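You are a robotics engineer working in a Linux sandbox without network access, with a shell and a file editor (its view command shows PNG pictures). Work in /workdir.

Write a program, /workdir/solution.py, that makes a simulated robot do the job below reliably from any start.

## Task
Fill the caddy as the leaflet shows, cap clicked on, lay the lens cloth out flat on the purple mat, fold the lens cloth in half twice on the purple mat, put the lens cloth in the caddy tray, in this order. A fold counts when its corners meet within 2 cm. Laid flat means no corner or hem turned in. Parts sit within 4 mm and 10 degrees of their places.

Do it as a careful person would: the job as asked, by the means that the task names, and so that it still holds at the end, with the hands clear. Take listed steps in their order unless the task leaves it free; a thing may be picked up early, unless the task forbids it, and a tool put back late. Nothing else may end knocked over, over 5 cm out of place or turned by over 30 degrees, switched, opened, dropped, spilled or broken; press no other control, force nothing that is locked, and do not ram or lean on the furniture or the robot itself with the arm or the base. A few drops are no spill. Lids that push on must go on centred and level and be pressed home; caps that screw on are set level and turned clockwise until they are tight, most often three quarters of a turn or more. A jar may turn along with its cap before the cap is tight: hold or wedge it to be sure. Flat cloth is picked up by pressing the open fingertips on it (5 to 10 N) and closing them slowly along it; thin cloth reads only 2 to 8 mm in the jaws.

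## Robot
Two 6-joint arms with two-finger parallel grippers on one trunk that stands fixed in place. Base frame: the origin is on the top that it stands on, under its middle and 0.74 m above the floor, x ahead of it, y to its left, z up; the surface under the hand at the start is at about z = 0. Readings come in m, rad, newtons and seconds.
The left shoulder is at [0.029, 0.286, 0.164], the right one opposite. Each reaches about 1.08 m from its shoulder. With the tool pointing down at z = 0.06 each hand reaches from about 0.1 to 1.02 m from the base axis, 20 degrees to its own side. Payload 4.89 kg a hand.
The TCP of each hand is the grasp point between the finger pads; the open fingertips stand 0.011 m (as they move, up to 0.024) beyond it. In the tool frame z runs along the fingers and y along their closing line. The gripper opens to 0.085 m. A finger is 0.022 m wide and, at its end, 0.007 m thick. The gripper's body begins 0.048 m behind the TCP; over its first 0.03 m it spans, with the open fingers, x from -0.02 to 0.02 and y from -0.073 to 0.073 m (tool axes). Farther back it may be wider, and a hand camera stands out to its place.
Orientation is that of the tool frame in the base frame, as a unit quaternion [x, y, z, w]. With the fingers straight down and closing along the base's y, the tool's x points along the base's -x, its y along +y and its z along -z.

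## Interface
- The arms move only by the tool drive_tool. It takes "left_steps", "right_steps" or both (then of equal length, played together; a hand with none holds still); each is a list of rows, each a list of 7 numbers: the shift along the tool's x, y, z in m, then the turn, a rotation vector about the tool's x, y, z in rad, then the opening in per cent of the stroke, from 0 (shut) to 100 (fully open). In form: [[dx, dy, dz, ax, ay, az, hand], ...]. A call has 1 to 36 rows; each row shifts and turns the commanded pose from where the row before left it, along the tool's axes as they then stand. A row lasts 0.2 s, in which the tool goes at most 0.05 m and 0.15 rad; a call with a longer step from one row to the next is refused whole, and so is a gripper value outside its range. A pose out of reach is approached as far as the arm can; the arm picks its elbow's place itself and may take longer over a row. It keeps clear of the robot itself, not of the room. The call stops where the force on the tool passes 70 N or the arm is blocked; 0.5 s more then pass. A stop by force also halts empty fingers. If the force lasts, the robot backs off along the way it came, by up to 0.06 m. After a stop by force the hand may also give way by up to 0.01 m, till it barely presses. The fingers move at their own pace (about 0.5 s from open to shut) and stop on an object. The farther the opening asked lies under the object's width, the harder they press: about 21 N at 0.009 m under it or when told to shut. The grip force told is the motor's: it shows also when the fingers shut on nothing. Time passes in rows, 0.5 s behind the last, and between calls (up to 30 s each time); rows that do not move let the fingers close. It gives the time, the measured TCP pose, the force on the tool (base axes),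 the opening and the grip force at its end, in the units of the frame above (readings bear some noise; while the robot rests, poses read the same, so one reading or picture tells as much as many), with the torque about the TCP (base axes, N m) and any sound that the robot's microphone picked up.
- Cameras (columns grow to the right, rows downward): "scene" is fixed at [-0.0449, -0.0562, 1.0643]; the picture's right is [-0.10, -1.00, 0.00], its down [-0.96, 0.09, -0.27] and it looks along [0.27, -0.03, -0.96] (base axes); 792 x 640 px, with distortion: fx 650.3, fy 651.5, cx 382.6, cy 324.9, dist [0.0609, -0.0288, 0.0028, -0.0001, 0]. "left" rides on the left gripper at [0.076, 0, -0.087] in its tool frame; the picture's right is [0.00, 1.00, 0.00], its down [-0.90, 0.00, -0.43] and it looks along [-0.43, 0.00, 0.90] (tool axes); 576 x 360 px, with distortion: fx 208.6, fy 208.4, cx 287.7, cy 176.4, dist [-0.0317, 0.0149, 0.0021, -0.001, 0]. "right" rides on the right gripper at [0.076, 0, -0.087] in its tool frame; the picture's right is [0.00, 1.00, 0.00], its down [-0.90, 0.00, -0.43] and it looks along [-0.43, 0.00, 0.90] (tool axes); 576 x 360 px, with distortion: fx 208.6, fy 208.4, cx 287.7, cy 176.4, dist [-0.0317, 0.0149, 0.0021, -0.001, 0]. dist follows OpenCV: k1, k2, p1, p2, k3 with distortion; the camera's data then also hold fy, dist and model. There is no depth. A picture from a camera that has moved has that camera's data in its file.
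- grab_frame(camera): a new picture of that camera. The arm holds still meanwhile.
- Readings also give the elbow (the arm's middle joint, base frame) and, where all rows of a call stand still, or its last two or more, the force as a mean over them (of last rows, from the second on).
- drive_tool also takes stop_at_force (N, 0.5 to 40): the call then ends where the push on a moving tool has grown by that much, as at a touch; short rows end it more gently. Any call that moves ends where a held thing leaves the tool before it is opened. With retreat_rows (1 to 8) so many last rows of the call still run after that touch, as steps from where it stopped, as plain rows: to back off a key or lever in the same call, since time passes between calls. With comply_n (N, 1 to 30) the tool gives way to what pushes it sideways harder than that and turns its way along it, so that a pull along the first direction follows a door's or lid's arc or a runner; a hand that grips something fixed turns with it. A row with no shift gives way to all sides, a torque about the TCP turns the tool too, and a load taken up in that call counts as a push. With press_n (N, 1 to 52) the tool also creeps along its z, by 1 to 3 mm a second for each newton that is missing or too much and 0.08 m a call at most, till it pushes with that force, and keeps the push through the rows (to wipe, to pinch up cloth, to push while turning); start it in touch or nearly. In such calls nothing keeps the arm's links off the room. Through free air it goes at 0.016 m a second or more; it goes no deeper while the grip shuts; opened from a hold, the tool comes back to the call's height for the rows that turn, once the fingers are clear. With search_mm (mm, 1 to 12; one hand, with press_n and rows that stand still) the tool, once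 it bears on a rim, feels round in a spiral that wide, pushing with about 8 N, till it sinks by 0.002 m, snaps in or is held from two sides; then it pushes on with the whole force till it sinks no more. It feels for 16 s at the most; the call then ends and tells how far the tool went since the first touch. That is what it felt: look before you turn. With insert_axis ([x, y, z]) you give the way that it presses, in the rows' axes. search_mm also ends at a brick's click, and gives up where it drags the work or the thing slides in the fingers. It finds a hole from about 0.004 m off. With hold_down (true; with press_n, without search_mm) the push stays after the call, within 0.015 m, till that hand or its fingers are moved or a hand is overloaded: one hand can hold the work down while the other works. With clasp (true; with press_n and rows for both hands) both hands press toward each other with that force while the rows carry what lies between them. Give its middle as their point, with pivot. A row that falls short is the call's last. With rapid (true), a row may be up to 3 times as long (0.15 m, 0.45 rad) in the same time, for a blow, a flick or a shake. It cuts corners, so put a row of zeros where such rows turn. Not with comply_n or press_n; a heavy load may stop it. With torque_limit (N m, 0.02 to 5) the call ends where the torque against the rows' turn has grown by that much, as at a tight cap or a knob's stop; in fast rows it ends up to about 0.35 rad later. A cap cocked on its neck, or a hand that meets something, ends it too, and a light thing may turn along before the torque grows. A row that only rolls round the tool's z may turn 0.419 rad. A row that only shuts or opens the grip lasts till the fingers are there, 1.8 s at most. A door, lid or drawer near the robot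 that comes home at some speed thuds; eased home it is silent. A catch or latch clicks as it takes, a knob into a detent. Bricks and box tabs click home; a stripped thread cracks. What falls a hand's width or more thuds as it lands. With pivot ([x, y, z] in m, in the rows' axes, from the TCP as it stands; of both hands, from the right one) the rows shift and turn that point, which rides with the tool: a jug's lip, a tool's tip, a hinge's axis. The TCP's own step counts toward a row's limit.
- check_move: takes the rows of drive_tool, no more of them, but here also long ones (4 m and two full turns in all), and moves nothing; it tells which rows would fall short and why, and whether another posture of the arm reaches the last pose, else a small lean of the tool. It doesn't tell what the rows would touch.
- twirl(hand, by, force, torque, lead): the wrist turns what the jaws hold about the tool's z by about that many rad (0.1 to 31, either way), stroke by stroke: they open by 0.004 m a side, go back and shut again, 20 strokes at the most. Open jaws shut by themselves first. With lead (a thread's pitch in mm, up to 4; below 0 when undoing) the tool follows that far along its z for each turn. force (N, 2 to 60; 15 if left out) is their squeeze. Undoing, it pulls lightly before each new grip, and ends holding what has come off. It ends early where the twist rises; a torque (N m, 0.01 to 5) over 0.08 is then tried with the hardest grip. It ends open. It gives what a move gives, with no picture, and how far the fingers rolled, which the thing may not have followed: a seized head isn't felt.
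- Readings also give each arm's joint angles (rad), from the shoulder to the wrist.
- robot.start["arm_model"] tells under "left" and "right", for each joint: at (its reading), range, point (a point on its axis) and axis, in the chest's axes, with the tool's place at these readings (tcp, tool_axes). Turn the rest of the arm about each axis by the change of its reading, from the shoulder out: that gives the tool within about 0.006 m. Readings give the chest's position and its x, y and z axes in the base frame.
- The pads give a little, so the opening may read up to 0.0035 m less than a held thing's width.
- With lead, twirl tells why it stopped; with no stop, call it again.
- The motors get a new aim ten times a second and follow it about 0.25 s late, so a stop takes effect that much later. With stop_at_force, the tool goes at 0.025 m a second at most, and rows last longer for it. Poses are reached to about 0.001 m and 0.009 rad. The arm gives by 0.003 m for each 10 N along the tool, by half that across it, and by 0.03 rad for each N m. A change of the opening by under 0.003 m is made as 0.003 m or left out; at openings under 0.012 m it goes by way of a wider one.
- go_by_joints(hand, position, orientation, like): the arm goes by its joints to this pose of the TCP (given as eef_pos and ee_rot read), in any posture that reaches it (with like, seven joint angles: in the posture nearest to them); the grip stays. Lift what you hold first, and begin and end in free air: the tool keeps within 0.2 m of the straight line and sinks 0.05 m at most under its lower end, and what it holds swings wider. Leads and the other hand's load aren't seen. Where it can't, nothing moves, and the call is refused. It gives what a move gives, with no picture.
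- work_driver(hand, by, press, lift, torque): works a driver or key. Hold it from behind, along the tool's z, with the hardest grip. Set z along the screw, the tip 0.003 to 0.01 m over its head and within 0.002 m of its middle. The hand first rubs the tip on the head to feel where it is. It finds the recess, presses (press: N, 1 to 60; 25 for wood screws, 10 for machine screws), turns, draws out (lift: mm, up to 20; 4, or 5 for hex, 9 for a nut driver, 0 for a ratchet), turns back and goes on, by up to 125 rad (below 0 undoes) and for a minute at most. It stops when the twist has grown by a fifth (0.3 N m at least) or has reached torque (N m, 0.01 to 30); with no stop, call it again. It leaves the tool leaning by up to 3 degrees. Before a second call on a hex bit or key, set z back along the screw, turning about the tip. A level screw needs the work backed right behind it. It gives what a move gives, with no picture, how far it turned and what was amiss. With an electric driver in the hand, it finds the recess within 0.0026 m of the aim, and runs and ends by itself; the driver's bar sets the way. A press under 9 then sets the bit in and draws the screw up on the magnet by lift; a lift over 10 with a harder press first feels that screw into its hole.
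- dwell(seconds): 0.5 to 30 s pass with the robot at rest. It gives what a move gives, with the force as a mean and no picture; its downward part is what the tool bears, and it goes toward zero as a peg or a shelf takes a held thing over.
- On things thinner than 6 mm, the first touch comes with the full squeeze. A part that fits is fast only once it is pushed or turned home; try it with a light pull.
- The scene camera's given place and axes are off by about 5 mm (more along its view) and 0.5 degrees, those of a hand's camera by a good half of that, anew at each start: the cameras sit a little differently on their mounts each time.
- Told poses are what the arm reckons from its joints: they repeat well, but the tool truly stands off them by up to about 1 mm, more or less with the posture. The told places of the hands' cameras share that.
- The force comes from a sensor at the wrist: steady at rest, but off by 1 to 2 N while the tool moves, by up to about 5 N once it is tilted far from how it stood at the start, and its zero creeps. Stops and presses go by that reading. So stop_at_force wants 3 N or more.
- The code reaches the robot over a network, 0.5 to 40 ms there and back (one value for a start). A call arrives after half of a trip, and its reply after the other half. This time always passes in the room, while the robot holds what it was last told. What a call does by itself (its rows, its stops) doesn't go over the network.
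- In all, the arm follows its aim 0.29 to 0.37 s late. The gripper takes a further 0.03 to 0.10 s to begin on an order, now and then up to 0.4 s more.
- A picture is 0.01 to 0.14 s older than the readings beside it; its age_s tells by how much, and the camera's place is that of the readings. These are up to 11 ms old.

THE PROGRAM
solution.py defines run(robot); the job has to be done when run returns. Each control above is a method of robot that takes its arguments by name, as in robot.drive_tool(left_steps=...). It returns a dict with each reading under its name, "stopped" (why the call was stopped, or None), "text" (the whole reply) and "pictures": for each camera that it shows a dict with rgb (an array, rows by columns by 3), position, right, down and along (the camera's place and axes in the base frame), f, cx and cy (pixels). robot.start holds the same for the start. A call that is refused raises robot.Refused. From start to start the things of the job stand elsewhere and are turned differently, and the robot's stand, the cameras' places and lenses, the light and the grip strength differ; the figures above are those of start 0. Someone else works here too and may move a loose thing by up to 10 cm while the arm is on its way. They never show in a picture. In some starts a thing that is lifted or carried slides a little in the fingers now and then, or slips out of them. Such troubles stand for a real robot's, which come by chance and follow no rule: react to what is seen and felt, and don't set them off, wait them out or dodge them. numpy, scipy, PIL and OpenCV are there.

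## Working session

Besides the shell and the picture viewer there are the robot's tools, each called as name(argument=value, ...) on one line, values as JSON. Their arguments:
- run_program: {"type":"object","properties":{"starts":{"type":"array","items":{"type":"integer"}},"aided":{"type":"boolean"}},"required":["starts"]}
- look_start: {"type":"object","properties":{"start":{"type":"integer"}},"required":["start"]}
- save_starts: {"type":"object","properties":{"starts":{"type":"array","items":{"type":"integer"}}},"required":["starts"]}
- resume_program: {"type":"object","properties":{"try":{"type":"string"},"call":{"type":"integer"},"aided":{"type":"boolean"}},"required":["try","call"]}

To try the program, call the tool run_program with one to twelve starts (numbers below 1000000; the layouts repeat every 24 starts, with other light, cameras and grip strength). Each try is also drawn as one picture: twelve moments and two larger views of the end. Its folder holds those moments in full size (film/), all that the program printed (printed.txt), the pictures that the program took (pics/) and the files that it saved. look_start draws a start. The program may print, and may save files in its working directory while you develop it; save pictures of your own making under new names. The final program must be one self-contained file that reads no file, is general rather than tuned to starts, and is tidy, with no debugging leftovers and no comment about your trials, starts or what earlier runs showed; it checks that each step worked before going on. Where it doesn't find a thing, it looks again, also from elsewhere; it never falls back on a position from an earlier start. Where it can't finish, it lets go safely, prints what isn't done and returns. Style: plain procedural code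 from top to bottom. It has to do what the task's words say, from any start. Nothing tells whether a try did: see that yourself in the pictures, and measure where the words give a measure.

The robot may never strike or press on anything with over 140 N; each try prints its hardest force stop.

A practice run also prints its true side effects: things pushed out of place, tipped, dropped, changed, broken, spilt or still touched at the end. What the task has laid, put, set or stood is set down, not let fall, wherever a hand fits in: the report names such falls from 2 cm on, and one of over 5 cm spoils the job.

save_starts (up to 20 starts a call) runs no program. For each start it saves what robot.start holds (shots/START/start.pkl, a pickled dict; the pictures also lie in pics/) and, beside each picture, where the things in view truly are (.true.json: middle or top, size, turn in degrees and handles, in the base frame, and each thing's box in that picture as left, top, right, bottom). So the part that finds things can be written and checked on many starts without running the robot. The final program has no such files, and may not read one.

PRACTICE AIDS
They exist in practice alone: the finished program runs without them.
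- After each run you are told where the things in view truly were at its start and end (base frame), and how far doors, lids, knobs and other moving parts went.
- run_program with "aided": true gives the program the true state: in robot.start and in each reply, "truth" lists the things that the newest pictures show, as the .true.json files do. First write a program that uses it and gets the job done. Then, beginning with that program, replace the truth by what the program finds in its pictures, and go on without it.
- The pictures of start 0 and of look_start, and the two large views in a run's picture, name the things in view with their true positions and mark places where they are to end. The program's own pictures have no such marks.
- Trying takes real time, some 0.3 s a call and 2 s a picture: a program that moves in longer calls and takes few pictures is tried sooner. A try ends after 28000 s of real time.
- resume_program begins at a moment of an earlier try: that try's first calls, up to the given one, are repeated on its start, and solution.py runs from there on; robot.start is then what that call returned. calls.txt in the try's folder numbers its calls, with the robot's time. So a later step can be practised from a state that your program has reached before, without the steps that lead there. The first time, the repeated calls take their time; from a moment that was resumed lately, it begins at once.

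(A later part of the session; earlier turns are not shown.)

```bash
cd /workdir; cat src/parts.py src/cloth.py src/dbg.py src/exp.py dev.py multi.sh mont.py
```

```text
# ---------------------------------------------------------------- filling the caddy

CARRY = 0.19            # a carried part passes over all the others at this height
FLOORS = {"brush": 0.0155, "tube": 0.004, "bottle": 0.004, "cap": 0.0815}


def jaw_opening(name):
    return 2 * PARTS[name]["radius"] + 0.013


def hand_clearance(q, opening, name=None):
    """The least gap in plan between the hand at this pose and the parts other than the named one."""
    half = opening / 2
    # each block of the hand: height of its underside over the TCP, reach back and ahead, half width
    blocks = [(-0.024, -0.012, 0.012, half + 0.012), (0.008, -0.02, 0.02, half + 0.034),
              (0.04, -0.04, 0.04, half + 0.036), (0.068, -0.1, 0.04, 0.04)]
    gap = 0.015
    for other, place in S["parts"].items():
        if other == name:
            continue
        spine = placed(place, [[s, 0.0] for s in (np.linspace(-0.045, 0.045, 7) if other == "brush" else [0.0])])
        s, t = (spine - q[:2]) @ way(q[3]), np.abs((spine - q[:2]) @ across(way(q[3])))
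        for under, back, ahead, side in blocks:
            if q[2] + under < PARTS[other]["height"] + 0.003:
                out = np.c_[np.maximum(back - s, s - ahead), t - side]
                apart = np.linalg.norm(np.maximum(out, 0), axis=1) + np.minimum(out.max(1), 0)
                gap = min(gap, apart.min() - PARTS[other]["radius"])
    return gap


def cloth_under_fingers(q, name):
    """The share of the fingers' landing places that the cloth covers."""
    if q[2] > 0.06 or not len(S["cloth"]):
        return 0.0
    s, t = (S["cloth"] - q[:2]) @ way(q[3]), (S["cloth"] - q[:2]) @ across(way(q[3]))
    return np.sum((np.abs(s) < 0.013) & (np.abs(t) < jaw_opening(name) / 2 + 0.01)) * 0.003 ** 2 / (0.026 * 0.034)


def grasp_pose(name, place, heading, along=0.0):
    return pose([*placed(place, [along, 0.0]), PARTS[name]["grasp"]], heading)


def viewing_pose(name, grasp):
    back = {"brush": 0.0, "cap": -0.02}.get(name, 0.03)
    return pose([*(grasp[:2] - back * way(grasp[3])), 0.14], grasp[3])


def choose_grasp(hand, name):
    """The heading and the point along the part with the most room, among those that the arm can take."""
    place = S["parts"][name]
    if name == "brush":
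        options = [(place[2] + turn, along) for turn in (0.0, np.pi) for along in (-0.01, 0.005, -0.025)]
    else:
        options = [(heading, 0.0) for heading in np.radians(np.arange(0, 360, 15))]

    def merit(option):
        q = grasp_pose(name, place, *option)
        return (hand_clearance(q, jaw_opening(name), name) - 0.03 * cloth_under_fingers(q, name)
                - 0.001 * abs(roll_of(hand, q)) - 0.1 * abs(option[1] + 0.01))

    for option in sorted(options, key=merit, reverse=True):
        q = grasp_pose(name, place, *option)
        if abs(roll_of(hand, q)) < ROLL_RANGE - 0.1 and not shortfall(
                {hand: route_to(hand, viewing_pose(name, q), 0.14) + [at_height(q, 0.14), q, at_height(q, CARRY)]}):
            return option
    return None


def holds(hand, name):
    return abs(width(hand) - 2 * PARTS[name]["radius"]) < 0.004


def hover_over(hand, name):
    """Come over the part and follow it if it has been moved; gives the grasp pose, or None."""
    park(OTHER[hand])
    option = None
    for _ in range(5):
        old, option = S["parts"][name], option or choose_grasp(hand, name)
        if option is None:
            return None
        travel(hand, viewing_pose(name, grasp_pose(name, old, *option)), 0.14, grip=STROKE)
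        pic = look(hand)
        place = sight_near(pic, name, old[:2], 0.13, S["feet"].get(name, 0.0))
        debug_part(name, old, place)
        if place is None:
            del S["parts"][name]
            return None
        S["parts"][name], S["cloth"] = place, cloth_cells(pic)
        q = grasp_pose(name, place, option[0] + place[2] - old[2], option[1])
        if dist(place[:2], old[:2]) > 0.008 or abs(wrap(place[2] - old[2])) > 0.15:
            option = None
        elif cloth_under_fingers(q, name) < 0.1 or (better := choose_grasp(hand, name)) in (option, None):
            return q
        else:
            option = better
    return q if option else None


def take(hand, name):
    """Pick the part up; gives how it sits in the hand (ahead, slid down, turn), or None."""
    q = hover_over(hand, name)
    if q is None:
        return None
    foot = S["feet"].pop(name, 0.0)
    q[2] += foot
    log("clearance %.3f cloth %.2f" % (hand_clearance(q, jaw_opening(name), name), cloth_under_fingers(q, name)))
    go(hand, at_height(q, 0.14), at_height(q, q[2] + 0.015), grip=jaw_opening(name))
    go(hand, q, step=0.01)
    still([hand], [0.0, 0.0])
    say("shut")
    if holds(hand, name):
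        place = None if name == "brush" else sight_near(look(hand), name, S["parts"][name][:2], 0.02, foot)
        place = S["parts"][name] if place is None else place
        debug_part(name, S["parts"][name], place)
        q = here(hand)
        go(hand, at_height(q, q[2] + 0.025), at_height(q, CARRY))
        if holds(hand, name):
            return np.array([(place[:2] - q[:2]) @ way(q[3]), 0.0, np.pi * np.round((place[2] - q[3]) / np.pi)])
    let_go(hand, name)
    return None


def let_go(hand, name):
    still([hand], [jaw_opening(name)] * 2)
    go(hand, shifted(hand, [0, 0, 0.02]), at_height(here(hand), max(0.15, here(hand)[2] + 0.04)))


def pose_for(name, held, place, foot):
    """The hand's pose that puts the part that it holds at this place."""
    heading = place[2] - held[2] * (name == "brush")
    return pose([*(place[:2] - held[0] * way(heading)), foot + PARTS[name]["grasp"] + held[1]], heading)


def slide_in_hand(pic, hand, name, held):
    """How far an upright part has slid down in the fingers since it was taken."""
    q = here(hand)
    axis = q[:2] + held[0] * way(q[3])
    best, slide = 0.004, 0.0
    for drop in np.arange(0.0, 0.02, 0.002) if name != "brush" else []:
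        place = sight_near(pic, name, axis, 0.015, q[2] - PARTS[name]["grasp"] - drop)
        if place is not None and dist(place[:2], axis) < best:
            best, slide = dist(place[:2], axis), drop
    return slide


def set_aside(hand, name, held):
    """Stand the held part on the mat, where both hands reach it."""
    spots = [on_mat(dx, dy) for dy in (0.1, 0.0) for dx in (0.03, 0.12, -0.06)]
    spot = next(s for s in spots if all(dist(s, p[:2]) > 0.08 for n, p in S["parts"].items() if n != name))
    place = np.array([*spot, -np.pi / 2 * SIDE[hand] + held[2] * (name == "brush")])
    q = pose_for(name, held, place, MAT_TOP)
    travel(hand, at_height(q, q[2] + 0.02), CARRY)
    go(hand, at_height(q, q[2] - 0.003), step=0.004, stop_at_force=3.0)
    let_go(hand, name)
    S["parts"][name] = place * [1, 1, name == "brush"]


def seat_of(name):
    turn = S["caddy"][2] - np.pi / 2 * (name == "brush")
    return np.array([*placed(S["caddy"], SEATS["bottle" if name == "cap" else name]), turn])


def view_caddy(turn=0.0):
    """A picture of the row of seats from in front of it, with the caddy's place brought up to date."""
    for _ in range(3):
        travel("right", pose([*placed(S["caddy"], [0.13, 0.036 * np.sin(turn)]), 0.15], S["caddy"][2] + turn), CARRY)
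        pic = look("right")
        place, share = fit_caddy(pic, S["caddy"])
        log("caddy", np.round(place, 4), "%.2f" % share)
        if share > 0.6:
            S["caddy"] = place
            return pic
        search_caddy()
    raise Trouble("the caddy's seats were not found")


def put_in(name, held):
    """Bring the held part over its seat and lower it in; tells whether it went down all the way."""
    pic = view_caddy(-np.pi / 2 - held[2] if name == "brush" else 0.0)
    held[1] = slide_in_hand(pic, "right", name, held)
    log("slide", held)
    rim = FLOORS["bottle"] + PARTS["bottle"]["height"] if name == "cap" else CADDY_TOP
    q = pose_for(name, held, seat_of(name), FLOORS[name])
    sunk = q[2] + {"brush": 0.003, "cap": 0.016}.get(name, 0.007)
    for _ in range(2):
        travel("right", pose_for(name, held, seat_of(name), rim + 0.014), 0.15)
        if not holds("right", name):
            return False
        say("down", go("right", at_height(q, q[2] - 0.004), step=0.004, stop_at_force=4.0))
        if name == "cap" and here("right")[2] < sunk:
            still(["right"], [0.0] * 4, press_n=14)
        elif here("right")[2] > sunk:
            touched = here("right")[2]
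            say("search", still(["right"], [0.0] * 3, press_n=8, search_mm=4))
            if here("right")[2] < touched - 0.012:
                return True
        if here("right")[2] < sunk:
            return True
    return False


def sits_well(name):
    pic = view_caddy()
    seat = seat_of(name)
    place = sight_near(pic, name, seat[:2], 0.03, FLOORS[name])
    log("sits", name, None if place is None else np.round(1000 * (place - seat)[:2], 1))
    if place is None:
        return False
    S["parts"][name], S["feet"][name] = place, FLOORS[name]
    if name == "brush":
        return dist(place[:2], seat[:2]) < 0.003 and abs(wrap(place[2] - seat[2])) < 0.05
    return dist(place[:2], seat[:2]) < 0.007


def press_cap():
    """Press the cap home with the shut fingertips; tells whether it was heard to snap."""
    top = pose([*seat_of("cap")[:2], FLOORS["cap"] + PARTS["cap"]["height"] + 0.024], S["caddy"][2])
    travel("right", at_height(top, top[2] + 0.02), 0.16, grip=0.0)
    still(["right"], [0.0])
    go("right", at_height(top, top[2] + 0.003), step=0.01)
    for push in (25, 38, 50):
        say("press", still(["right"], [0.0] * 7, press_n=push))
        if S["snapped"]:
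            break
    go("right", at_height(top, 0.17))
    return S["snapped"]


def fill_caddy():
    survey(list(PARTS))
    say("surveyed")
    for name in PARTS:
        for attempt in range(6):
            if name not in S["parts"] and survey([name]):
                raise Trouble(f"the {name} was not found")
            hand = "right" if in_reach("right", S["parts"][name]) else "left"
            held = take(hand, name)
            S["snapped"] = False
            if held is None:
                continue
            if hand == "right" and put_in(name, held):
                let_go(hand, name)
                S["done"].append(name)
                if name == "cap":
                    press_cap()
                if sits_well(name):
                    break
                S["done"].remove(name)
            elif holds(hand, name):
                set_aside(hand, name, held)
        else:
            raise Trouble(f"the {name} could not be put in its place")
# ---------------------------------------------------------------- seeing the cloth

CLOTH_SIDES = np.array([0.256, 0.28])
TOUCH = 0.026           # height of the TCP when the shut fingertips touch the mat
STEP = 0.002            # spacing of the points of an outline


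def cloth_outline(pic, z=0.004):
    """The cloth's outline in plan, anticlockwise and evenly spaced, or None."""
    grid = plan_grid(on_mat(-0.08, 0.0), (0.42, 0.5), 0.001)
    mask = largest(from_above(pic, cv2.GaussianBlur(yellow(pic), (0, 0), 0.7), grid, z) > 0.5)
    if mask.sum() < 2000:
        return None
    line = ndimage.gaussian_filter1d(outline_of(mask, grid), 1.5, axis=0, mode="wrap")
    line = line if area_of(line) > 0 else line[::-1]
    run = np.append(0, np.cumsum(np.linalg.norm(np.diff(line, axis=0, append=line[:1]), axis=1)))
    even = np.arange(0, run[-1], STEP)
    return np.stack([np.interp(even, run[:-1], line[:, k], period=run[-1]) for k in (0, 1)], -1)


def area_of(line):
    following = np.roll(line, -1, 0)
    return float(np.sum(line[:, 0] * following[:, 1] - line[:, 1] * following[:, 0]) / 2)


def tips_of(line):
    """The outline's convex corners: index, inner angle and the way inward."""
    back, ahead = (np.roll(line, k * 15, 0) - np.roll(line, k * 3, 0) for k in (1, -1))
    angle = (np.arctan2(back[:, 1], back[:, 0]) - np.arctan2(ahead[:, 1], ahead[:, 0])) % (2 * np.pi)
    a, b = np.roll(line, 10, 0) - line, np.roll(line, -10, 0) - line
    sharp = (np.arctan2(a[:, 1], a[:, 0]) - np.arctan2(b[:, 1], b[:, 0])) % (2 * np.pi)
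    peaks = np.flatnonzero((sharp == ndimage.minimum_filter1d(sharp, 21, mode="wrap")) & (sharp < 2.6))
    return [(i, angle[i], way(angle_of(ahead[i]) + angle[i] / 2)) for i in peaks]


def stand_by(hand):
    return pose([*on_mat(0.08, 0.38 * SIDE[hand]), 0.3], -1.57 if hand == "left" else 0.0)


def view_cloth():
    """With both hands off it, the cloth's outline as seen from above the mat."""
    drive({"left": [at_height(here("left"), max(0.2, here("left")[2])), stand_by("left")],
           "right": [at_height(here("right"), max(0.2, here("right")[2])), pose([*on_mat(-0.01, 0.0), 0.36], 0.0)]}, grip=STROKE)
    return cloth_outline(look("right"))


# ---------------------------------------------------------------- holding the cloth

def has_cloth(hand):
    return width(hand) > 0.0008


def pinch(goals, openings):
    """Press the fingertips on the cloth and shut them; a hand that stays empty tries again farther in."""
    todo = {hand: q for hand, (q, _) in goals.items()}
    for _ in range(3):
        hands = list(todo)
        drive({h: [at_height(q, 0.06), at_height(q, TOUCH + 0.006)] for h, q in todo.items()}, grip=openings)
        for rows in ({h: [openings[h]] * 3 for h in hands}, {h: [0.0] * 2 for h in hands}):
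            still(hands, rows, press_n=6)
        drive({h: [at_height(here(h), 0.05)] for h in hands}, hold=1)
        say("pinch")
        todo = {h: q + [*(0.005 * goals[h][1]), 0, 0, 0, 0] for h, q in todo.items() if not has_cloth(h)}
        if not todo:
            return True
        openings = {h: openings[h] + 0.006 for h in todo}
    return False


def release(hands, smooth=False):
    """Open the fingers, if asked while they press so that they smooth the pinch out, and rise."""
    if smooth:
        still(hands, [0.0] * 2, press_n=3)
    still(hands, [0.024] * 2, **({"press_n": 3} if smooth else {}))
    drive({h: [shifted(h, [0, 0, 0.008])] for h in hands})
    drive({h: [shifted(h, [0, 0, 0.03]), at_height(here(h), 0.14)] for h in hands}, grip=0.04)


def fetch_heap():
    """Pinch the heap's nearest tip, and draw it out as a tail over the mat."""
    park("left")
    travel("right", pose([*on_mat(-0.1, 0.17), 0.25], 2.3), 0.2, grip=STROKE)
    line = cloth_outline(look("right"), 0.012)
    travel("right", pose([*(line.mean(0) + [0.06, -0.01]), 0.2], 2.6), 0.2)
    line = cloth_outline(look("right"), 0.012)
    for i, angle, inward in sorted(tips_of(line), key=lambda tip: -line[tip[0]][0]):
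        q = pose([*(line[i] + 0.02 * inward), TOUCH], angle_of(inward))
        if abs(roll_of("right", q)) > ROLL_RANGE - 0.1:
            q[3] += np.pi
        if shortfall({"right": [at_height(q, 0.12), q]}):
            continue
        go("right", at_height(q, 0.12), grip=0.045)
        if pinch({"right": (q, inward)}, {"right": 0.045}):
            break
    go("right", at_height(here("right"), 0.44))
    go("right", pose([*on_mat(0.0, 0.24), 0.44], 1.57 if abs(wrap(here("right")[3] - 1.57)) < 2 else 0), hold=2)
    go("right", pose([*on_mat(-0.03, -0.15), 0.035], here("right")[3]), step=0.035)
    release(["right"])
    travel("left", stand_by("left"), 0.3)


def edge_options(line):
    """Pairs of the outline's corners, best first: the more they look like the ends of one hem, the better."""
    tips, options = tips_of(line), []
    for i, first, _ in tips:
        for j, second, _ in tips:
            length = dist(line[i], line[j])
            if not 0.14 < length < 0.31:
                continue
            arc = np.roll(line, -i, 0)[:(j - i) % len(line) + 1]
            bulge = (arc - line[i]) @ across(unit(line[i] - line[j]))
            if len(arc) * STEP > 1.6 * length:
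                continue
            trailing = sorted((line[[i, j]] - line.mean(0)) @ S["trail"] - ((line - line.mean(0)) @ S["trail"]).max())
            cost = (np.abs(CLOTH_SIDES - length).min() / 0.02 + np.abs(bulge).max() / 0.012
                    + (abs(first - 1.57) + abs(second - 1.57)) / 0.5 - trailing[1] / 0.015 - trailing[0] / 0.15)
            options.append((cost, i, j, np.abs(bulge).max()))
    return sorted(options)


def corner_pinch(line, tip, along, outward, straight):
    """Where to pinch a corner, the way inward there, the heading and the opening."""
    i, angle, inward = tip
    if straight and 1.25 < angle < 1.9:
        return line[i] + 0.016 * along - 0.014 * outward, -outward, angle_of(along), 0.022
    return line[i] + 0.02 * inward, inward, angle_of(inward), 0.03


def pair_at(middle, z, span, turn):
    """Poses of both hands holding the cloth between them; at turn 0 the left one is at +y."""
    return {h: pose([*(middle + SIDE[h] * span / 2 * way(np.pi / 2 + turn)), z], S["hold"][h] + turn) for h in HANDS}


def move_pair(*stands, **options):
    return drive({h: [stand[h] for stand in stands] for h in HANDS}, **options)


def pair_now():
    a, b = here("left")[:2], here("right")[:2]
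    return (a + b) / 2, dist(a, b), wrap(angle_of(a - b) - np.pi / 2)


def plan_pair(line, i, j, straight):
    """Which hand pinches which of two corners and how; gives the pinches and the way to lay, or None."""
    tips = {tip[0]: tip for tip in tips_of(line)}
    along = unit(line[j] - line[i])
    outward = -across(along)
    ends = [corner_pinch(line, tips[i], along, outward, straight), corner_pinch(line, tips[j], -along, outward, straight)]
    plans = []
    for order in (ends, ends[::-1]):
        turn = wrap(angle_of(order[0][0] - order[1][0]) - np.pi / 2)
        for flips in ((0, 0), (0, 1), (1, 0), (1, 1)):
            goals = {h: pose([*end[0], TOUCH], end[2] + np.pi * flip) for h, end, flip in zip(HANDS, order, flips)}
            rolls = [abs(roll_of(h, q) - t * turn) for h, q in goals.items() for t in (0, 1)]
            room = min(hand_clearance(q, 0.04) for q in goals.values())
            if abs(turn) < 1.9 and max(rolls) < ROLL_RANGE - 0.15 and room > 0.005:
                cameras = np.sin(goals["right"][3] - turn) + 0.3 * np.sin(goals["left"][3] - turn)
                plans.append((abs(turn) + cameras + 0.1 * max(rolls), goals, order, turn))
    for _, goals, order, turn in sorted(plans, key=lambda plan: plan[0]):
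        if not shortfall({h: [at_height(here(h), 0.2), at_height(q, 0.14), q] for h, q in goals.items()}):
            return ({h: (goals[h], end[1]) for h, end in zip(HANDS, order)}, {h: end[3] for h, end in zip(HANDS, order)},
                    np.sign(outward @ way(turn)))
    return None


def spread(goals, openings, sense):
    """Lift the cloth by two corners, draw it taut, and lay it down trailing over the mat."""
    drive({h: [at_height(here(h), 0.2), at_height(q, 0.14)] for h, (q, _) in goals.items()}, grip=openings)
    if not pinch(goals, openings):
        return release(HANDS)
    middle, span, turn = pair_now()
    S["hold"] = {h: here(h)[3] - turn for h in HANDS}
    start = on_mat(-0.15 * sense, 0.03)
    over = (middle + on_mat(0.0, 0.03)) / 2
    move_pair(pair_at(over, 0.2, span, turn * 0.8), pair_at((over + start) / 2, 0.33, span - 0.005, turn * 0.4),
              pair_at(start, 0.33, span - 0.01, 0.0), hold=2)
    say("taut", move_pair(pair_at(start, 0.33, 0.4, 0.0), step=0.004, stop_at_force=3.0))
    span = pair_now()[1] - 0.008
    log("span %.3f" % span, force("left"), force("right"))
    if all(has_cloth(h) for h in HANDS):
        move_pair(pair_at(start, 0.33, span, 0.0))
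    else:
        span = 0.24
    y = max(0.005, span / 2 - (0.125 if np.sin(S["hold"]["right"]) < 0 else 0.07))
    move_pair(pair_at(on_mat(-0.15 * sense, y), 0.29, span, 0.0), pair_at(on_mat(0.09 * sense, y), 0.05, span, 0.0),
              pair_at(on_mat(0.115 * sense, y), TOUCH + 0.004, span, 0.0), step=0.03)
    release(HANDS, smooth=True)
    S["trail"] = np.array([-sense, 0.0])


def lay_flat():
    S["cloth_log"] = True
    fetch_heap()
    S["trail"] = np.array([0.0, 1.0])
    for _ in range(4):
        line = view_cloth()
        say("view"); log("area %.4f" % area_of(line))
        for cost, i, j, bulge in edge_options(line)[:5]:
            plan = plan_pair(line, i, j, bulge < 0.012)
            log("option %.1f" % cost, np.round(line[i], 3), np.round(line[j], 3), "%.3f" % bulge, plan and [(np.round(q[:4], 3).tolist(), plan[1][h]) for h, (q, _) in plan[0].items()])
            if plan:
                spread(*plan)
                break
    line = view_cloth()
    say("view"); log("area %.4f" % area_of(line))
import time as _time, pickle as _pickle
_T0 = _time.time()
_N = {'brush': 'dust brush', 'tube': 'swab tube', 'bottle': 'mist bottle', 'cap': 'mist bottle cap'}
_TR = {}
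def log(*a):
    with open("log.txt", "a") as f: print(*a, file=f)
def T(name):
    return _TR.get(_N.get(name, name))
def keep(p, cam, tag, truth=None):
    S["n"] = S.get("n", 0) + 1
    _pickle.dump(({**p, "gain": S["gain"].get(cam, np.ones(3, np.float32)), "mount": S["mount"].get(cam)}, truth, {k: v for k, v in S["last"].items() if k not in ("pictures", "truth", "text", "arm_model")}), open("v%03d_%s_%s.pkl" % (S["n"], cam, tag or ""), "wb"))
def snap(cam, tag=None):
    S["tag"] = tag
    return look(cam) if cam != "scene" else S["robot"].grab_frame(camera=cam)["pictures"][cam]
class _Robot:
    def __init__(self, robot):
        self.r = robot; self.start = robot.start; self.Refused = robot.Refused; self.calls = 0
        for t in robot.start.get("truth", []): _TR[t["name"]] = t
    def __getattr__(self, name):
        def call(**k):
            r = getattr(self.r, name)(**k); self.calls += 1
            for t in r.get("truth", []): _TR[t["name"]] = t
            if name == "grab_frame":
                p = r["pictures"][k["camera"]]
                if k["camera"] not in S["gain"] and k["camera"] != "scene": S["gain"][k["camera"]] = grey_gain(p)
                keep(p, k["camera"], S.pop("tag", None) or __import__("sys")._getframe(3).f_code.co_name, r.get("truth"))
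            elif name == "check_move":
                if "fall short" in r["text"]: log("  check:", r["text"][:150].replace("\n", " "))
            else:
                snd = [l for l in r["text"].split("\n") if "sound" in l.lower() or "heard" in l.lower()]
                if snd or (r.get("stopped") and "stop_at_force" not in k): log("  #%d t=%.0f STOP" % (self.calls, r["time_s"]), str(r.get("stopped"))[:160], snd)
            return r
        return call
def say(tag, r=None):
    c = T("lens cloth") if S.get("cloth_log") else None
    f = lambda v: " ".join("%.0f" % (1000 * x) for x in v)
    log("[%s] #%d t=%.0f/%.0f" % (tag, S["robot"].calls, S["last"]["time_s"], _time.time() - _T0), " | ".join("%s %s h%.1f w%.1f" % (h[0], f(here(h)[:3]), here(h)[3], 1000 * width(h)) for h in HANDS if abs(here(h)[1]) < 0.85), ((r or {}).get("stopped") or "")[:70],
        ("C " + ", ".join(f(k) for k in c["own_corners"]) + " open %.2f top %.0f" % (c["lies_open"], 1000 * c["top_z"])) if c else "")
def debug_part(name, old, place):
    t = T(name)
    if t is None or place is None: return log("part", name, old, place)
    h = [k for k in HANDS if abs(here(k)[1]) < 0.85][0]
    u = way(here(h)[3]); e = place[:2] - t["centre"][:2]
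    log("part", name, "survey err", np.round(1000 * (old[:2] - t["centre"][:2]), 1), "close err along %.1f across %.1f" % (1000 * e @ u, 1000 * e @ across(u)), "yaw %.1f" % (np.degrees(place[2]) - t["yaw"]) if name == "brush" else "")


def run(robot):
    begin(_Robot(robot))
    try:
        find_mat(); say("mat"); log(np.round(S["mat"], 4), np.round(1000 * S["mount"]["right"], 1))
        fill_caddy()
        say('FILLED')
        lay_flat()
    except Trouble as e:
        print("TROUBLE", e)
    say("end")
import pickle,glob,sys,os,json
for _f in ('motion','cam','see','room','find'): exec(open(f'src/{_f}.py').read())
def load(d,tag):
    return pickle.load(open(sorted(glob.glob(f'{d}/v*{tag}*.pkl'))[0],'rb'))
def tr(t,name):
    for x in t or []:
        if x['name']==name: return x
def runs(p): return sorted(glob.glob(f'runs/{p}_*'),key=lambda f:int(f.split('start')[-1].split('_')[0]))
def show(ims,cols,name='view/a.png'):
    ims=list(ims); H=max(i.shape[0] for i in ims); W=max(i.shape[1] for i in ims)
    out=[]
    for i in ims:
        if i.ndim==2: i=np.dstack([i]*3)
        c=np.zeros((H,W,3),np.uint8); c[:i.shape[0],:i.shape[1]]=np.clip(i,0,255); out.append(c)
    while len(out)%cols: out.append(np.zeros((H,W,3),np.uint8))
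    cv2.imwrite(name,np.vstack([np.hstack(out[i:i+cols]) for i in range(0,len(out),cols)])[:,:,::-1])
NM={'brush':'dust brush','tube':'swab tube','bottle':'mist bottle','cap':'mist bottle cap'}
def pics(d,tag=''):
    for f in sorted(glob.glob(f'{d}/v*{tag}*.pkl')):
        p,t,r=pickle.load(open(f,'rb'))
        yield os.path.basename(f)[1:-4],(remounted(p,p['mount']) if p.get('mount') is not None else p),t,r
#!/bin/bash
# multi.sh RUNPREFIX cols scale [filter...] : one montage of all starts of a run
p=$1; shift; rm -f view/r_*
for d in $(ls -d runs/${p}_* | sort -V); do python3 mont.py $(basename $d) "$@" 2>/dev/null && python3 -c "
import cv2
im=cv2.imread('view/a.png'); cv2.putText(im,'$(basename $d | cut -d_ -f2)',(3,40),0,0.7,(255,255,0),2); cv2.imwrite('view/r_$(basename $d).png',im)"; done
python3 -c "
import cv2,glob,numpy as np
ims=[cv2.imread(f) for f in sorted(glob.glob('view/r_*.png'),key=lambda f:int(f.split('start')[-1][:-4].split('_')[0]))]
cv2.imwrite('view/a.png',np.vstack(ims))"
import sys,glob,pickle,cv2,numpy as np,os
# usage: mont.py run [cols] [scale] [from] [to]
run=sys.argv[1]; cols=int(sys.argv[2]) if len(sys.argv)>2 else 3; sc=float(sys.argv[3]) if len(sys.argv)>3 else 1
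d=sorted(glob.glob(f'runs/{run}*'))[0]
fs=sorted(glob.glob(d+'/v*.pkl'))
if len(sys.argv)>4:
    if sys.argv[4][0].isdigit() and len(sys.argv)>5: fs=[f for f in fs if int(sys.argv[4])<=int(os.path.basename(f)[1:4])<=int(sys.argv[5])]
    else: fs=[f for f in fs if any(k in os.path.basename(f) for k in sys.argv[4].split(','))]
W,H=int(576*sc),int(360*sc); ims=[]
for f in fs:
    im=pickle.load(open(f,'rb'))[0]['rgb'][:,:,::-1]
    s=min(W/im.shape[1],H/im.shape[0]); im=cv2.resize(im,(int(im.shape[1]*s),int(im.shape[0]*s)),interpolation=cv2.INTER_AREA if s<1 else cv2.INTER_CUBIC)
    c=np.zeros((H,W,3),np.uint8); c[:im.shape[0],:im.shape[1]]=im[:H,:W]
    cv2.putText(c,os.path.basename(f)[1:-4],(3,14),0,0.5,(0,0,255),1); ims.append(c)
while len(ims)%cols: ims.append(np.zeros((H,W,3),np.uint8))
cv2.imwrite('view/a.png',np.vstack([np.hstack(ims[i:i+cols]) for i in range(0,len(ims),cols)]))
```

```bash
cd /workdir; for s in 3 7 12 23; do echo == $s; sed -n '/FILLED/,$p' runs/015_start$s/log.txt | cut -c1-260; done
```

```text
== 3
[FILLED] #87 t=115/144 r 482 -383 152 h0.0 w0.0  
[pinch] #97 t=128/167 r 168 136 47 h3.1 w8.9  C 181 134 24, 167 196 16, 27 153 1, 48 60 1 open 0.25 top 62
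[view] #106 t=151/206 l 460 289 301 h-1.6 w85.1 | r 370 -91 360 h0.0 w85.1  C 339 -247 5, 348 -58 3, 396 15 30, 323 -29 3 open 0.32 top 40
area 0.0219
option 8.4 [ 0.34  -0.265] [ 0.433 -0.007] 0.015 [([0.415, -0.014, 0.026, -2.775], 0.03), ([0.343, -0.245, 0.026, 4.569], 0.03)]
[pinch] #112 t=165/230 l 415 -14 47 h-2.8 w2.6 | r 342 -245 48 h-1.7 w2.6  C 342 -244 26, 348 -58 3, 401 49 20, 323 -29 3 open 0.31 top 55
[taut] #114 t=171/247 l 231 90 330 h-2.5 w2.6 | r 231 -211 330 h-1.4 w2.6 stopped in row 11 (right hand): the force on the tool changed by as mu C 230 -210 307, 215 -78 144, 286 105 248, 220 -23 196 open 0.15 top 334
span 0.293 [ 0.  -2.2 -0.2] [ 0.2  1.5 -0.2]
[view] #122 t=183/277 l 460 290 300 h-1.6 w85.1 | r 371 -92 361 h0.0 w85.1  C 490 -212 5, 323 -99 23, 469 105 2, 363 -10 5 open 0.54 top 32
area 0.0389
option 6.0 [0.466 0.101] [ 0.324 -0.085] 0.021 [([0.463, 0.081, 0.026, -1.722], 0.03), ([0.344, -0.088, 0.026, -0.12], 0.03)]
[pinch] #128 t=195/303 l 464 82 48 h-1.7 w3.6 | r 343 -87 49 h-0.1 w0.0  C 490 -212 5, 320 -99 22, 459 110 27, 363 -10 6 open 0.53 top 33
  #132 t=203 STOP stopped in row 2 (right hand): the held thing left the tool; the commanded pose is now the measured one []
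[pinch] #132 t=203/325 l 464 82 48 h-1.7 w3.6 | r 349 -88 49 h-0.1 w0.0  C 487 -211 5, 313 -102 17, 459 110 27, 363 -11 6 open 0.53 top 33
[pinch] #136 t=212/348 l 464 82 48 h-1.7 w3.6 | r 353 -89 48 h-0.1 w2.6  C 478 -211 5, 316 -100 29, 459 110 27, 367 -16 28 open 0.47 top 34
[taut] #138 t=217/359 l 530 42 330 h-1.1 w3.6 | r 531 -164 330 h0.5 w3.3 stopped in row 4 (right hand): the force on the tool changed by as muc C 533 -203 100, 505 -194 313, 510 63 309, 563 56 84 open 0.20 top 317
span 0.198 [-0.1 -1.7 -0.3] [ 0.2  1.3 -0.4]
[view] #146 t=228/382 l 459 290 301 h-1.6 w85.1 | r 370 -91 360 h0.0 w85.1  C 451 -192 13, 236 -194 11, 245 61 6, 499 54 9 open 0.82 top 34
area 0.0594
option 3.8 [0.497 0.051] [0.253 0.053] 0.006 [([0.269, 0.039, 0.026, -0.011], 0.022), ([0.48, 0.037, 0.026, 6.272], 0.022)]
[pinch] #152 t=242/407 l 269 39 47 h-0.0 w2.0 | r 481 36 48 h-0.0 w0.0  C 451 -192 13, 236 -194 11, 240 53 19, 498 57 9 open 0.81 top 34
[pinch] #156 t=251/431 l 269 39 47 h-0.0 w2.0 | r 481 32 47 h-0.0 w2.3  C 463 -183 15, 240 -194 14, 240 53 20, 498 46 17 open 0.78 top 34
[taut] #158 t=257/446 l 231 48 330 h-1.5 w2.0 | r 231 -170 331 h-1.5 w2.3 stopped in row 5 (left hand): the force on the tool changed by as much C 209 -196 80, 217 61 60, 236 80 298, 246 -184 296 open 0.09 top 315
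span 0.210 [ 0.2 -1.6 -0.2] [-0.1  1.3 -0.5]
[view] #166 t=269/472 l 460 288 300 h-1.6 w85.1 | r 369 -91 360 h0.0 w84.8  C 268 -231 19, 249 39 13, 499 52 9, 521 -207 5 open 0.90 top 19
area 0.0670
option 1.7 [0.252 0.037] [ 0.269 -0.233] 0.009 [([0.267, 0.022, 0.026, -1.508], 0.022), ([0.282, -0.216, 0.026, 4.776], 0.022)]
  #172 t=283 STOP stopped in row 2 (left hand): the held thing left the tool; the commanded pose is now the measured one []
[pinch] #172 t=283/494 l 267 22 47 h-1.5 w0.0 | r 281 -216 50 h-1.5 w0.3  C 264 -234 7, 249 39 12, 500 52 9, 521 -207 5 open 0.90 top 17
[pinch] #176 t=292/512 l 272 22 49 h-1.5 w2.6 | r 287 -216 48 h-1.5 w2.6  C 280 -233 11, 261 42 15, 504 51 9, 521 -210 6 open 0.85 top 37
[taut] #178 t=296/523 l 532 62 329 h-1.6 w2.6 | r 531 -183 329 h-1.6 w2.6 stopped in row 5 (left hand): the force on the tool changed by as much C 524 -198 293, 522 80 295, 529 73 68, 544 -191 70 open 0.07 top 317
span 0.237 [ 0.  -2.  -0.3] [-0.2  1.  -0.2]
[view] #186 t=309/547 l 462 288 299 h-1.6 w84.8 | r 372 -91 360 h-0.0 w85.1  C 275 -219 3, 276 47 3, 505 51 6, 502 -221 6 open 0.89 top 16
area 0.0648
[end] #186 t=309/547 l 462 288 299 h-1.6 w84.8 | r 372 -91 360 h-0.0 w85.1  C 275 -219 3, 276 47 3, 505 51 6, 502 -221 6 open 0.89 top 16
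== 7
[FILLED] #117 t=157/183 r 481 -282 152 h0.0 w0.0  
[pinch] #127 t=172/209 r 201 220 48 h3.6 w3.1  C 210 222 16, 192 274 10, 57 190 1, 141 101 1 open 0.24 top 62
[view] #136 t=198/268 l 457 391 300 h-1.6 w85.0 | r 370 10 359 h0.0 w84.6  C 339 -121 15, 334 -29 16, 385 100 11, 411 32 5 open 0.29 top 57
area 0.0199
option 5.8 [0.387 0.095] [ 0.33  -0.144] 0.026 [([0.383, 0.075, 0.026, -1.737], 0.03), ([0.349, -0.139, 0.026, 0.265], 0.03)]
[pinch] #142 t=207/293 l 384 75 47 h-1.7 w2.0 | r 349 -139 47 h0.3 w7.0  C 340 -131 17, 336 -34 19, 387 99 32, 406 34 28 open 0.26 top 55
[taut] #144 t=213/326 l 530 182 330 h-1.6 w2.0 | r 530 -99 330 h0.4 w6.6 stopped in row 12 (right hand): the force on the tool changed by as mu C 522 -87 299, 529 -25 224, 530 202 317, 557 69 222 open 0.19 top 337
span 0.272 [ 0.  -2.8 -0.6] [-0.1  1.9 -0.3]
[view] #152 t=224/360 l 459 391 300 h-1.6 w85.0 | r 371 11 360 h-0.0 w85.0  C 250 -42 15, 345 13 3, 237 220 1, 387 117 6 open 0.46 top 38
area 0.0323
option 4.1 [0.421 0.1  ] [0.238 0.213] 0.009 [([0.244, 0.193, 0.026, -0.556], 0.022), ([0.4, 0.096, 0.026, 5.727], 0.022)]
[pinch] #158 t=238/384 l 244 194 48 h-0.6 w0.0 | r 400 97 48 h-0.6 w2.0  C 249 -62 14, 345 13 3, 242 223 1, 395 116 9 open 0.48 top 36
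[pinch] #162 t=243/394 l 241 189 48 h-0.6 w0.0 | r 400 97 48 h-0.6 w2.0  C 249 -62 14, 344 13 3, 243 223 1, 395 116 8 open 0.48 top 36
[pinch] #166 t=248/405 l 239 185 49 h-0.6 w2.3 | r 400 97 48 h-0.6 w2.0  C 244 -58 15, 343 15 3, 236 213 15, 395 116 8 open 0.45 top 36
[taut] #168 t=253/423 l 230 140 330 h-1.6 w2.3 | r 231 -59 331 h-1.6 w2.0 stopped in row 6 (right hand): the force on the tool changed by as muc C 195 -39 78, 223 141 95, 238 148 291, 246 -45 293 open 0.10 top 315
span 0.192 [ 0.1 -1.1 -1.1] [0.1 0.2 0. ]
[view] #176 t=265/450 l 460 391 299 h-1.6 w85.0 | r 370 11 359 h-0.0 w85.0  C 251 -74 6, 293 114 10, 476 123 3, 501 -74 4 open 0.68 top 24
area 0.0495
option 3.3 [ 0.252 -0.095] [ 0.495 -0.1  ] 0.007 [([0.268, -0.081, 0.026, -0.023], 0.022), ([0.479, -0.086, 0.026, 6.26], 0.022)]
[pinch] #182 t=279/478 l 268 -82 46 h-0.0 w2.0 | r 480 -87 48 h-0.0 w5.9  C 252 -82 30, 293 115 10, 479 117 3, 500 -67 18 open 0.67 top 38
[taut] #184 t=285/493 l 531 154 329 h-1.6 w2.0 | r 531 -72 329 h-1.6 w3.5 stopped in row 5 (right hand): the force on the tool changed by as muc C 531 168 313, 535 112 54, 530 -84 92, 546 -92 298 open 0.11 top 315
span 0.218 [ 0.4 -0.6 -0.1] [-0.4 -0.6  0.1]
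[view] #192 t=297/528 l 460 390 298 h-1.6 w85.0 | r 372 11 360 h-0.0 w85.0  C 254 139 7, 513 89 12, 462 -118 3, 284 -116 27 open 0.77 top 29
area 0.0567
option 3.5 [ 0.477 -0.126] [0.516 0.087] 0.007 [([0.5, 0.074, 0.026, -1.754], 0.022), ([0.466, -0.108, 0.026, 4.529], 0.022)]
[pinch] #198 t=308/541 l 500 74 48 h-1.8 w0.0 | r 465 -108 47 h-1.8 w2.0  C 255 140 7, 513 89 12, 472 -108 8, 284 -117 27 open 0.77 top 33
[pinch] #202 t=312/549 l 494 75 48 h-1.7 w2.3 | r 465 -108 47 h-1.8 w2.0  C 273 150 7, 510 84 21, 472 -108 8, 286 -110 28 open 0.75 top 34
[taut] #204 t=318/563 l 230 134 331 h-1.6 w2.3 | r 230 -58 330 h-1.6 w2.0 stopped in row 5 (right hand): the force on the tool changed by as muc C 224 179 78, 244 145 304, 246 -76 305, 197 -67 51 open 0.09 top 318
span 0.184 [ 0.2 -2.1 -0.3] [ 0.3  1.5 -0.3]
[view] #212 t=330/590 l 460 390 300 h-1.6 w85.0 | r 370 11 359 h-0.0 w85.0  C 269 164 7, 506 115 3, 482 -124 13, 241 -108 7 open 0.83 top 30
area 0.0618
[end] #212 t=330/590 l 460 390 300 h-1.6 w85.0 | r 370 11 359 h-0.0 w85.0  C 269 164 7, 506 115 3, 482 -124 13, 241 -108 7 open 0.83 top 30
== 12
[FILLED] #87 t=116/134 r 481 -282 150 h-0.0 w0.0  
[pinch] #97 t=133/172 r 158 199 47 h2.3 w3.6  C 167 189 39, 183 276 10, 15 239 1, 44 128 1 open 0.27 top 57
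[view] #106 t=155/207 l 458 391 300 h-1.6 w85.2 | r 370 12 359 h-0.0 w85.2  C 338 -164 17, 403 66 7, 379 191 3, 350 21 3 open 0.43 top 35
area 0.0294
[view] #108 t=156/210 l 459 390 300 h-1.6 w85.2 | r 369 10 360 h0.0 w85.2  C 338 -164 17, 403 66 7, 379 191 3, 350 21 3 open 0.43 top 35
area 0.0294
option 8.7 [0.319 0.152] [ 0.324 -0.125] 0.015 [([0.335, 0.14, 0.026, -0.696], 0.03), ([0.342, -0.116, 0.026, 0.446], 0.03)]
[pinch] #114 t=169/233 l 334 140 50 h-0.7 w0.0 | r 342 -116 48 h0.4 w2.4  C 332 -156 3, 403 63 10, 384 191 3, 351 18 3 open 0.43 top 35
[pinch] #118 t=178/252 l 338 136 48 h-0.7 w2.9 | r 342 -116 48 h0.4 w2.4  C 332 -156 3, 404 63 7, 361 183 3, 351 18 3 open 0.41 top 35
[taut] #120 t=183/264 l 530 173 330 h-0.7 w2.9 | r 530 -94 329 h0.4 w2.4 stopped in row 6 (right hand): the force on the tool changed by as muc C 501 -113 265, 557 17 127, 530 195 252, 518 48 175 open 0.25 top 317
span 0.259 [ 1.1 -1.5 -1. ] [-0.6  1.   0.4]
[view] #128 t=194/288 l 462 391 300 h-1.6 w85.2 | r 372 10 358 h-0.0 w85.2  C 285 -92 3, 472 41 3, 294 251 1, 369 78 11 open 0.60 top 19
area 0.0418
option 2.8 [0.465 0.042] [0.292 0.244] 0.009 [([0.292, 0.223, 0.026, -0.863], 0.022), ([0.444, 0.045, 0.026, 5.42], 0.022)]
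[pinch] #134 t=203/307 l 291 224 48 h-0.9 w0.0 | r 444 44 48 h-0.9 w0.0  C 286 -91 3, 473 41 3, 294 252 1, 369 77 12 open 0.60 top 19
[pinch] #138 t=212/332 l 288 220 48 h-0.9 w2.4 | r 440 42 47 h-0.9 w2.9  C 286 -91 3, 455 27 9, 280 237 9, 380 78 18 open 0.53 top 34
[taut] #140 t=217/343 l 231 162 330 h-1.6 w2.4 | r 231 -83 331 h-1.6 w2.9 stopped in row 5 (left hand): the force on the tool changed by as much C 236 -99 69, 232 -102 291, 237 175 292, 242 145 81 open 0.06 top 318
span 0.237 [ 0.2 -1.4 -0.6] [-1.1  1.5  0.3]
[view] #148 t=229/368 l 461 391 300 h-1.6 w85.2 | r 370 10 360 h0.0 w85.2  C 257 -123 4, 482 -122 5, 488 145 3, 266 128 3 open 0.88 top 17
area 0.0639
option 2.7 [0.266 0.125] [ 0.261 -0.118] 0.004 [([0.283, 0.114, 0.026, -0.588], 0.03), ([0.275, -0.102, 0.026, 4.69], 0.022)]
[pinch] #154 t=239/384 l 283 115 49 h-0.6 w0.0 | r 275 -103 48 h-1.6 w0.0  C 258 -127 8, 482 -123 3, 488 145 3, 261 142 3 open 0.86 top 17
[pinch] #158 t=248/403 l 287 110 49 h-0.6 w1.9 | r 280 -101 48 h-1.6 w2.4  C 267 -121 14, 482 -123 3, 488 146 3, 255 124 15 open 0.77 top 35
[taut] #160 t=253/415 l 530 148 329 h-0.6 w1.9 | r 530 -66 328 h-1.6 w2.4 stopped in row 4 (right hand): the force on the tool changed by as muc C 519 -84 292, 501 -82 73, 519 178 65, 499 168 302 open 0.09 top 314
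span 0.206 [ 0.5 -1.9  0.5] [-1.4  2.   0.2]
[view] #168 t=265/444 l 460 389 301 h-1.6 w85.2 | r 371 12 359 h0.0 w85.2  C 252 -101 3, 494 -111 3, 502 159 3, 233 134 3 open 0.87 top 29
area 0.0629
[end] #168 t=265/444 l 460 389 301 h-1.6 w85.2 | r 371 12 359 h0.0 w85.2  C 252 -101 3, 494 -111 3, 502 159 3, 233 134 3 open 0.87 top 29
== 23
[FILLED] #89 t=140/176 r 481 -333 150 h-0.0 w0.0  
[pinch] #99 t=154/196 r 104 178 48 h3.1 w8.2  C 124 175 22, 108 236 10, -36 191 1, 5 81 1 open 0.25 top 63
[view] #108 t=177/240 l 460 340 300 h-1.6 w85.3 | r 370 -41 361 h0.0 w85.3  C 338 -210 3, 281 -112 5, 365 86 5, 323 16 3 open 0.31 top 48
area 0.0213
option 6.1 [0.365 0.08 ] [ 0.286 -0.113] 0.019 [([0.368, 0.06, 0.026, -1.423], 0.03), ([0.306, -0.114, 0.026, -0.044], 0.03)]
[pinch] #114 t=187/260 l 368 60 47 h-1.4 w2.0 | r 306 -114 49 h-0.0 w0.0  C 333 -208 3, 278 -114 4, 367 87 21, 318 18 3 open 0.30 top 44
[pinch] #118 t=192/275 l 368 60 47 h-1.4 w2.0 | r 311 -114 47 h-0.0 w0.0  C 334 -205 6, 277 -114 3, 367 87 21, 302 6 3 open 0.31 top 48
[pinch] #122 t=198/290 l 368 60 47 h-1.4 w2.0 | r 315 -115 49 h-0.0 w2.0  C 333 -206 6, 277 -114 3, 366 87 21, 291 -15 3 open 0.30 top 49
[taut] #124 t=205/316 l 531 132 331 h-1.1 w2.0 | r 530 -154 330 h0.2 w2.0 stopped in row 17 (left hand): the force on the tool changed by as muc C 525 -173 174, 542 24 88, 524 158 306, 539 -70 236 open 0.14 top 314
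span 0.278 [-0.3 -2.1 -0.5] [-0.2  1.9  0.1]
[view] #132 t=216/344 l 461 339 301 h-1.6 w85.3 | r 371 -40 360 h-0.0 w84.7  C 404 -137 4, 503 75 4, 250 183 3, 344 -38 4 open 0.75 top 31
area 0.0542
option 2.8 [0.497 0.071] [0.252 0.176] 0.005 [([0.261, 0.157, 0.026, -0.405], 0.022), ([0.477, 0.065, 0.026, 5.878], 0.022)]
[pinch] #138 t=225/359 l 262 157 48 h-0.4 w0.0 | r 477 65 47 h-0.4 w0.0  C 404 -137 4, 502 77 4, 249 184 3, 344 -38 4 open 0.76 top 31
[pinch] #142 t=234/381 l 259 153 48 h-0.4 w0.0 | r 474 60 47 h-0.4 w2.7  C 404 -137 3, 495 59 12, 252 187 2, 344 -37 4 open 0.78 top 35
[pinch] #146 t=239/390 l 258 148 48 h-0.4 w0.0 | r 474 60 47 h-0.4 w2.7  C 404 -137 3, 495 59 11, 254 189 1, 344 -37 4 open 0.78 top 35
[view] #151 t=245/397 l 462 338 300 h-1.6 w85.3 | r 371 -41 361 h0.0 w85.3  C 404 -137 3, 501 70 5, 254 189 1, 344 -37 4 open 0.79 top 24
area 0.0566
option 2.9 [0.493 0.064] [0.258 0.183] 0.007 [([0.266, 0.164, 0.026, -0.471], 0.022), ([0.473, 0.058, 0.026, 5.812], 0.022)]
[pinch] #157 t=258/421 l 265 164 49 h-0.5 w0.0 | r 474 59 48 h-0.5 w2.7  C 404 -137 3, 494 55 10, 255 189 2, 344 -37 4 open 0.78 top 36
[pinch] #161 t=262/432 l 263 160 49 h-0.5 w0.0 | r 474 59 48 h-0.5 w2.7  C 404 -137 3, 494 56 10, 255 189 1, 344 -37 4 open 0.78 top 36
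[pinch] #165 t=267/444 l 261 155 48 h-0.5 w0.0 | r 474 59 47 h-0.5 w2.7  C 404 -137 3, 494 55 10, 256 190 2, 344 -37 4 open 0.78 top 36
[view] #170 t=273/452 l 460 339 300 h-1.6 w84.7 | r 370 -40 360 h0.0 w84.7  C 404 -137 3, 502 74 3, 256 190 2, 344 -37 4 open 0.79 top 21
area 0.0570
option 2.4 [0.496 0.069] [0.258 0.183] 0.004 [([0.267, 0.164, 0.026, -0.448], 0.022), ([0.476, 0.063, 0.026, 5.835], 0.022)]
[pinch] #176 t=287/477 l 266 165 49 h-0.4 w0.0 | r 475 63 47 h-0.4 w2.4  C 404 -137 3, 495 59 10, 256 190 2, 344 -37 3 open 0.78 top 36
[pinch] #180 t=291/485 l 264 159 49 h-0.4 w0.0 | r 475 63 47 h-0.4 w2.4  C 404 -137 3, 496 59 9, 256 190 2, 344 -37 3 open 0.78 top 36
[pinch] #184 t=296/496 l 262 155 49 h-0.4 w0.0 | r 475 63 47 h-0.4 w2.4  C 404 -137 3, 495 59 9, 257 191 2, 343 -37 3 open 0.78 top 36
[view] #189 t=302/502 l 460 340 300 h-1.6 w84.7 | r 369 -41 360 h-0.0 w85.3  C 404 -137 3, 504 76 3, 257 191 2, 343 -37 3 open 0.80 top 22
area 0.0573
[end] #189 t=302/502 l 460 340 300 h-1.6 w84.7 | r 369 -41 360 h-0.0 w85.3  C 404 -137 3, 504 76 3, 257 191 2, 343 -37 3 open 0.80 top 22
```

```bash
cd /workdir; ./multi.sh 015 5 0.66 view_cloth; for s in 19 21; do echo == $s; tail -30 runs/015_start$s/log.txt | cut -c1-200; done
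```

```text
== 19
caddy [ 0.3011 -0.32    0.001 ] 0.63
sits bottle None
part bottle survey err [-0.6  1.2] close err along 0.8 across 1.1 
clearance 0.015 cloth 0.00
[shut] #136 t=220/261 r 396 -244 70 h0.0 w29.9  
part bottle survey err [ 1.9 -0.9] close err along 1.8 across -0.9 
caddy [ 0.2997 -0.3202 -0.0051] 0.73
slide [-5.13142644e-05  0.00000000e+00 -0.00000000e+00]
[down] #142 t=228/271 r 394 -246 70 h-0.0 w29.9 stopped in row 9 (right hand): the force on the tool changed by as muc 
caddy [ 0.3011 -0.32   -0.0028] 0.73
sits bottle None
part bottle survey err [2.9 1.1] close err along 1.6 across 0.8 
clearance 0.015 cloth 0.00
[shut] #152 t=237/281 r 395 -246 70 h-0.0 w29.9  
part bottle survey err [1.6 0.8] close err along 1.6 across 0.8 
caddy [ 0.3    -0.3203 -0.0036] 0.74
slide [-0.00028935  0.          0.        ]
[down] #158 t=244/291 r 395 -246 71 h-0.0 w29.9  
caddy [ 0.3003 -0.3202  0.0076] 0.81
sits bottle None
part bottle survey err [ 1.6 -0.2] close err along 1.4 across 0.4 
clearance 0.015 cloth 0.00
[shut] #168 t=253/302 r 394 -245 70 h0.0 w29.9  
part bottle survey err [1.4 0.4] close err along 1.4 across 0.4 
caddy [ 0.2996 -0.3198 -0.0058] 0.69
slide [ 0.00016383  0.         -0.        ]
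[down] #174 t=260/313 r 394 -246 70 h-0.0 w29.9  
caddy [ 0.3013 -0.32   -0.0014] 0.68
sits bottle None
[end] #178 t=264/318 r 430 -321 151 h-0.0 w42.8  
== 21
part brush survey err [ 0.4 -0.7] close err along -0.9 across 1.1 yaw 359.5
clearance 0.015 cloth 0.00
[shut] #24 t=34/40 r 449 228 27 h0.2 w12.9  
part brush survey err [-1.1  0.8] close err along -0.9 across 1.0 yaw 359.5
caddy [ 0.3505 -0.2809 -0.004 ] 0.82
slide [-0.0099153   0.          3.14159265]
[down] #29 t=42/50 r 445 -273 44 h1.6 w12.9 stopped in row 6 (right hand): the force on the tool changed by as muc 
caddy [ 0.3497 -0.2801 -0.0067] 0.62
sits brush [-0.2  1.4]
part tube survey err [0.2 2.6] close err along -0.2 across 0.5 
clearance 0.015 cloth 0.00
[shut] #39 t=55/64 r 162 272 66 h1.3 w22.4  
part tube survey err [-0.5 -0.1] close err along -0.6 across 1.4 
caddy [ 0.3498 -0.2798 -0.0073] 0.66
slide [-0.00083361  0.         -0.        ]
[down] #45 t=64/79 r 445 -355 84 h-0.0 w22.4 stopped in row 6 (right hand): the force on the tool changed by as muc 
[search] #46 t=83/104 r 445 -356 69 h-0.0 w22.4  
caddy [ 0.3497 -0.2801 -0.0134] 0.64
sits tube [-0.   2.5]
part bottle survey err [-0.1  0.6] close err along -1.4 across -1.3 
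clearance 0.015 cloth 0.00
[shut] #56 t=94/117 r 261 208 71 h1.0 w30.1  
part bottle survey err [-1.6 -0.9] close err along -1.0 across 0.0 
caddy [ 0.3495 -0.2801 -0.0162] 0.70
slide [ 0.00171381  0.         -0.        ]
[down] #62 t=104/131 r 443 -206 75 h-0.0 w30.1 stopped in row 9 (right hand): the force on the tool changed by as muc 
caddy [ 3.494e-01 -2.801e-01  1.000e-04] 0.59
caddy [ 0.3503 -0.2801 -0.0072] 0.44
caddy [ 0.35   -0.2801 -0.0072] 0.45
[end] #80 t=121/156 r 428 -338 359 h-0.0 w43.7  
```

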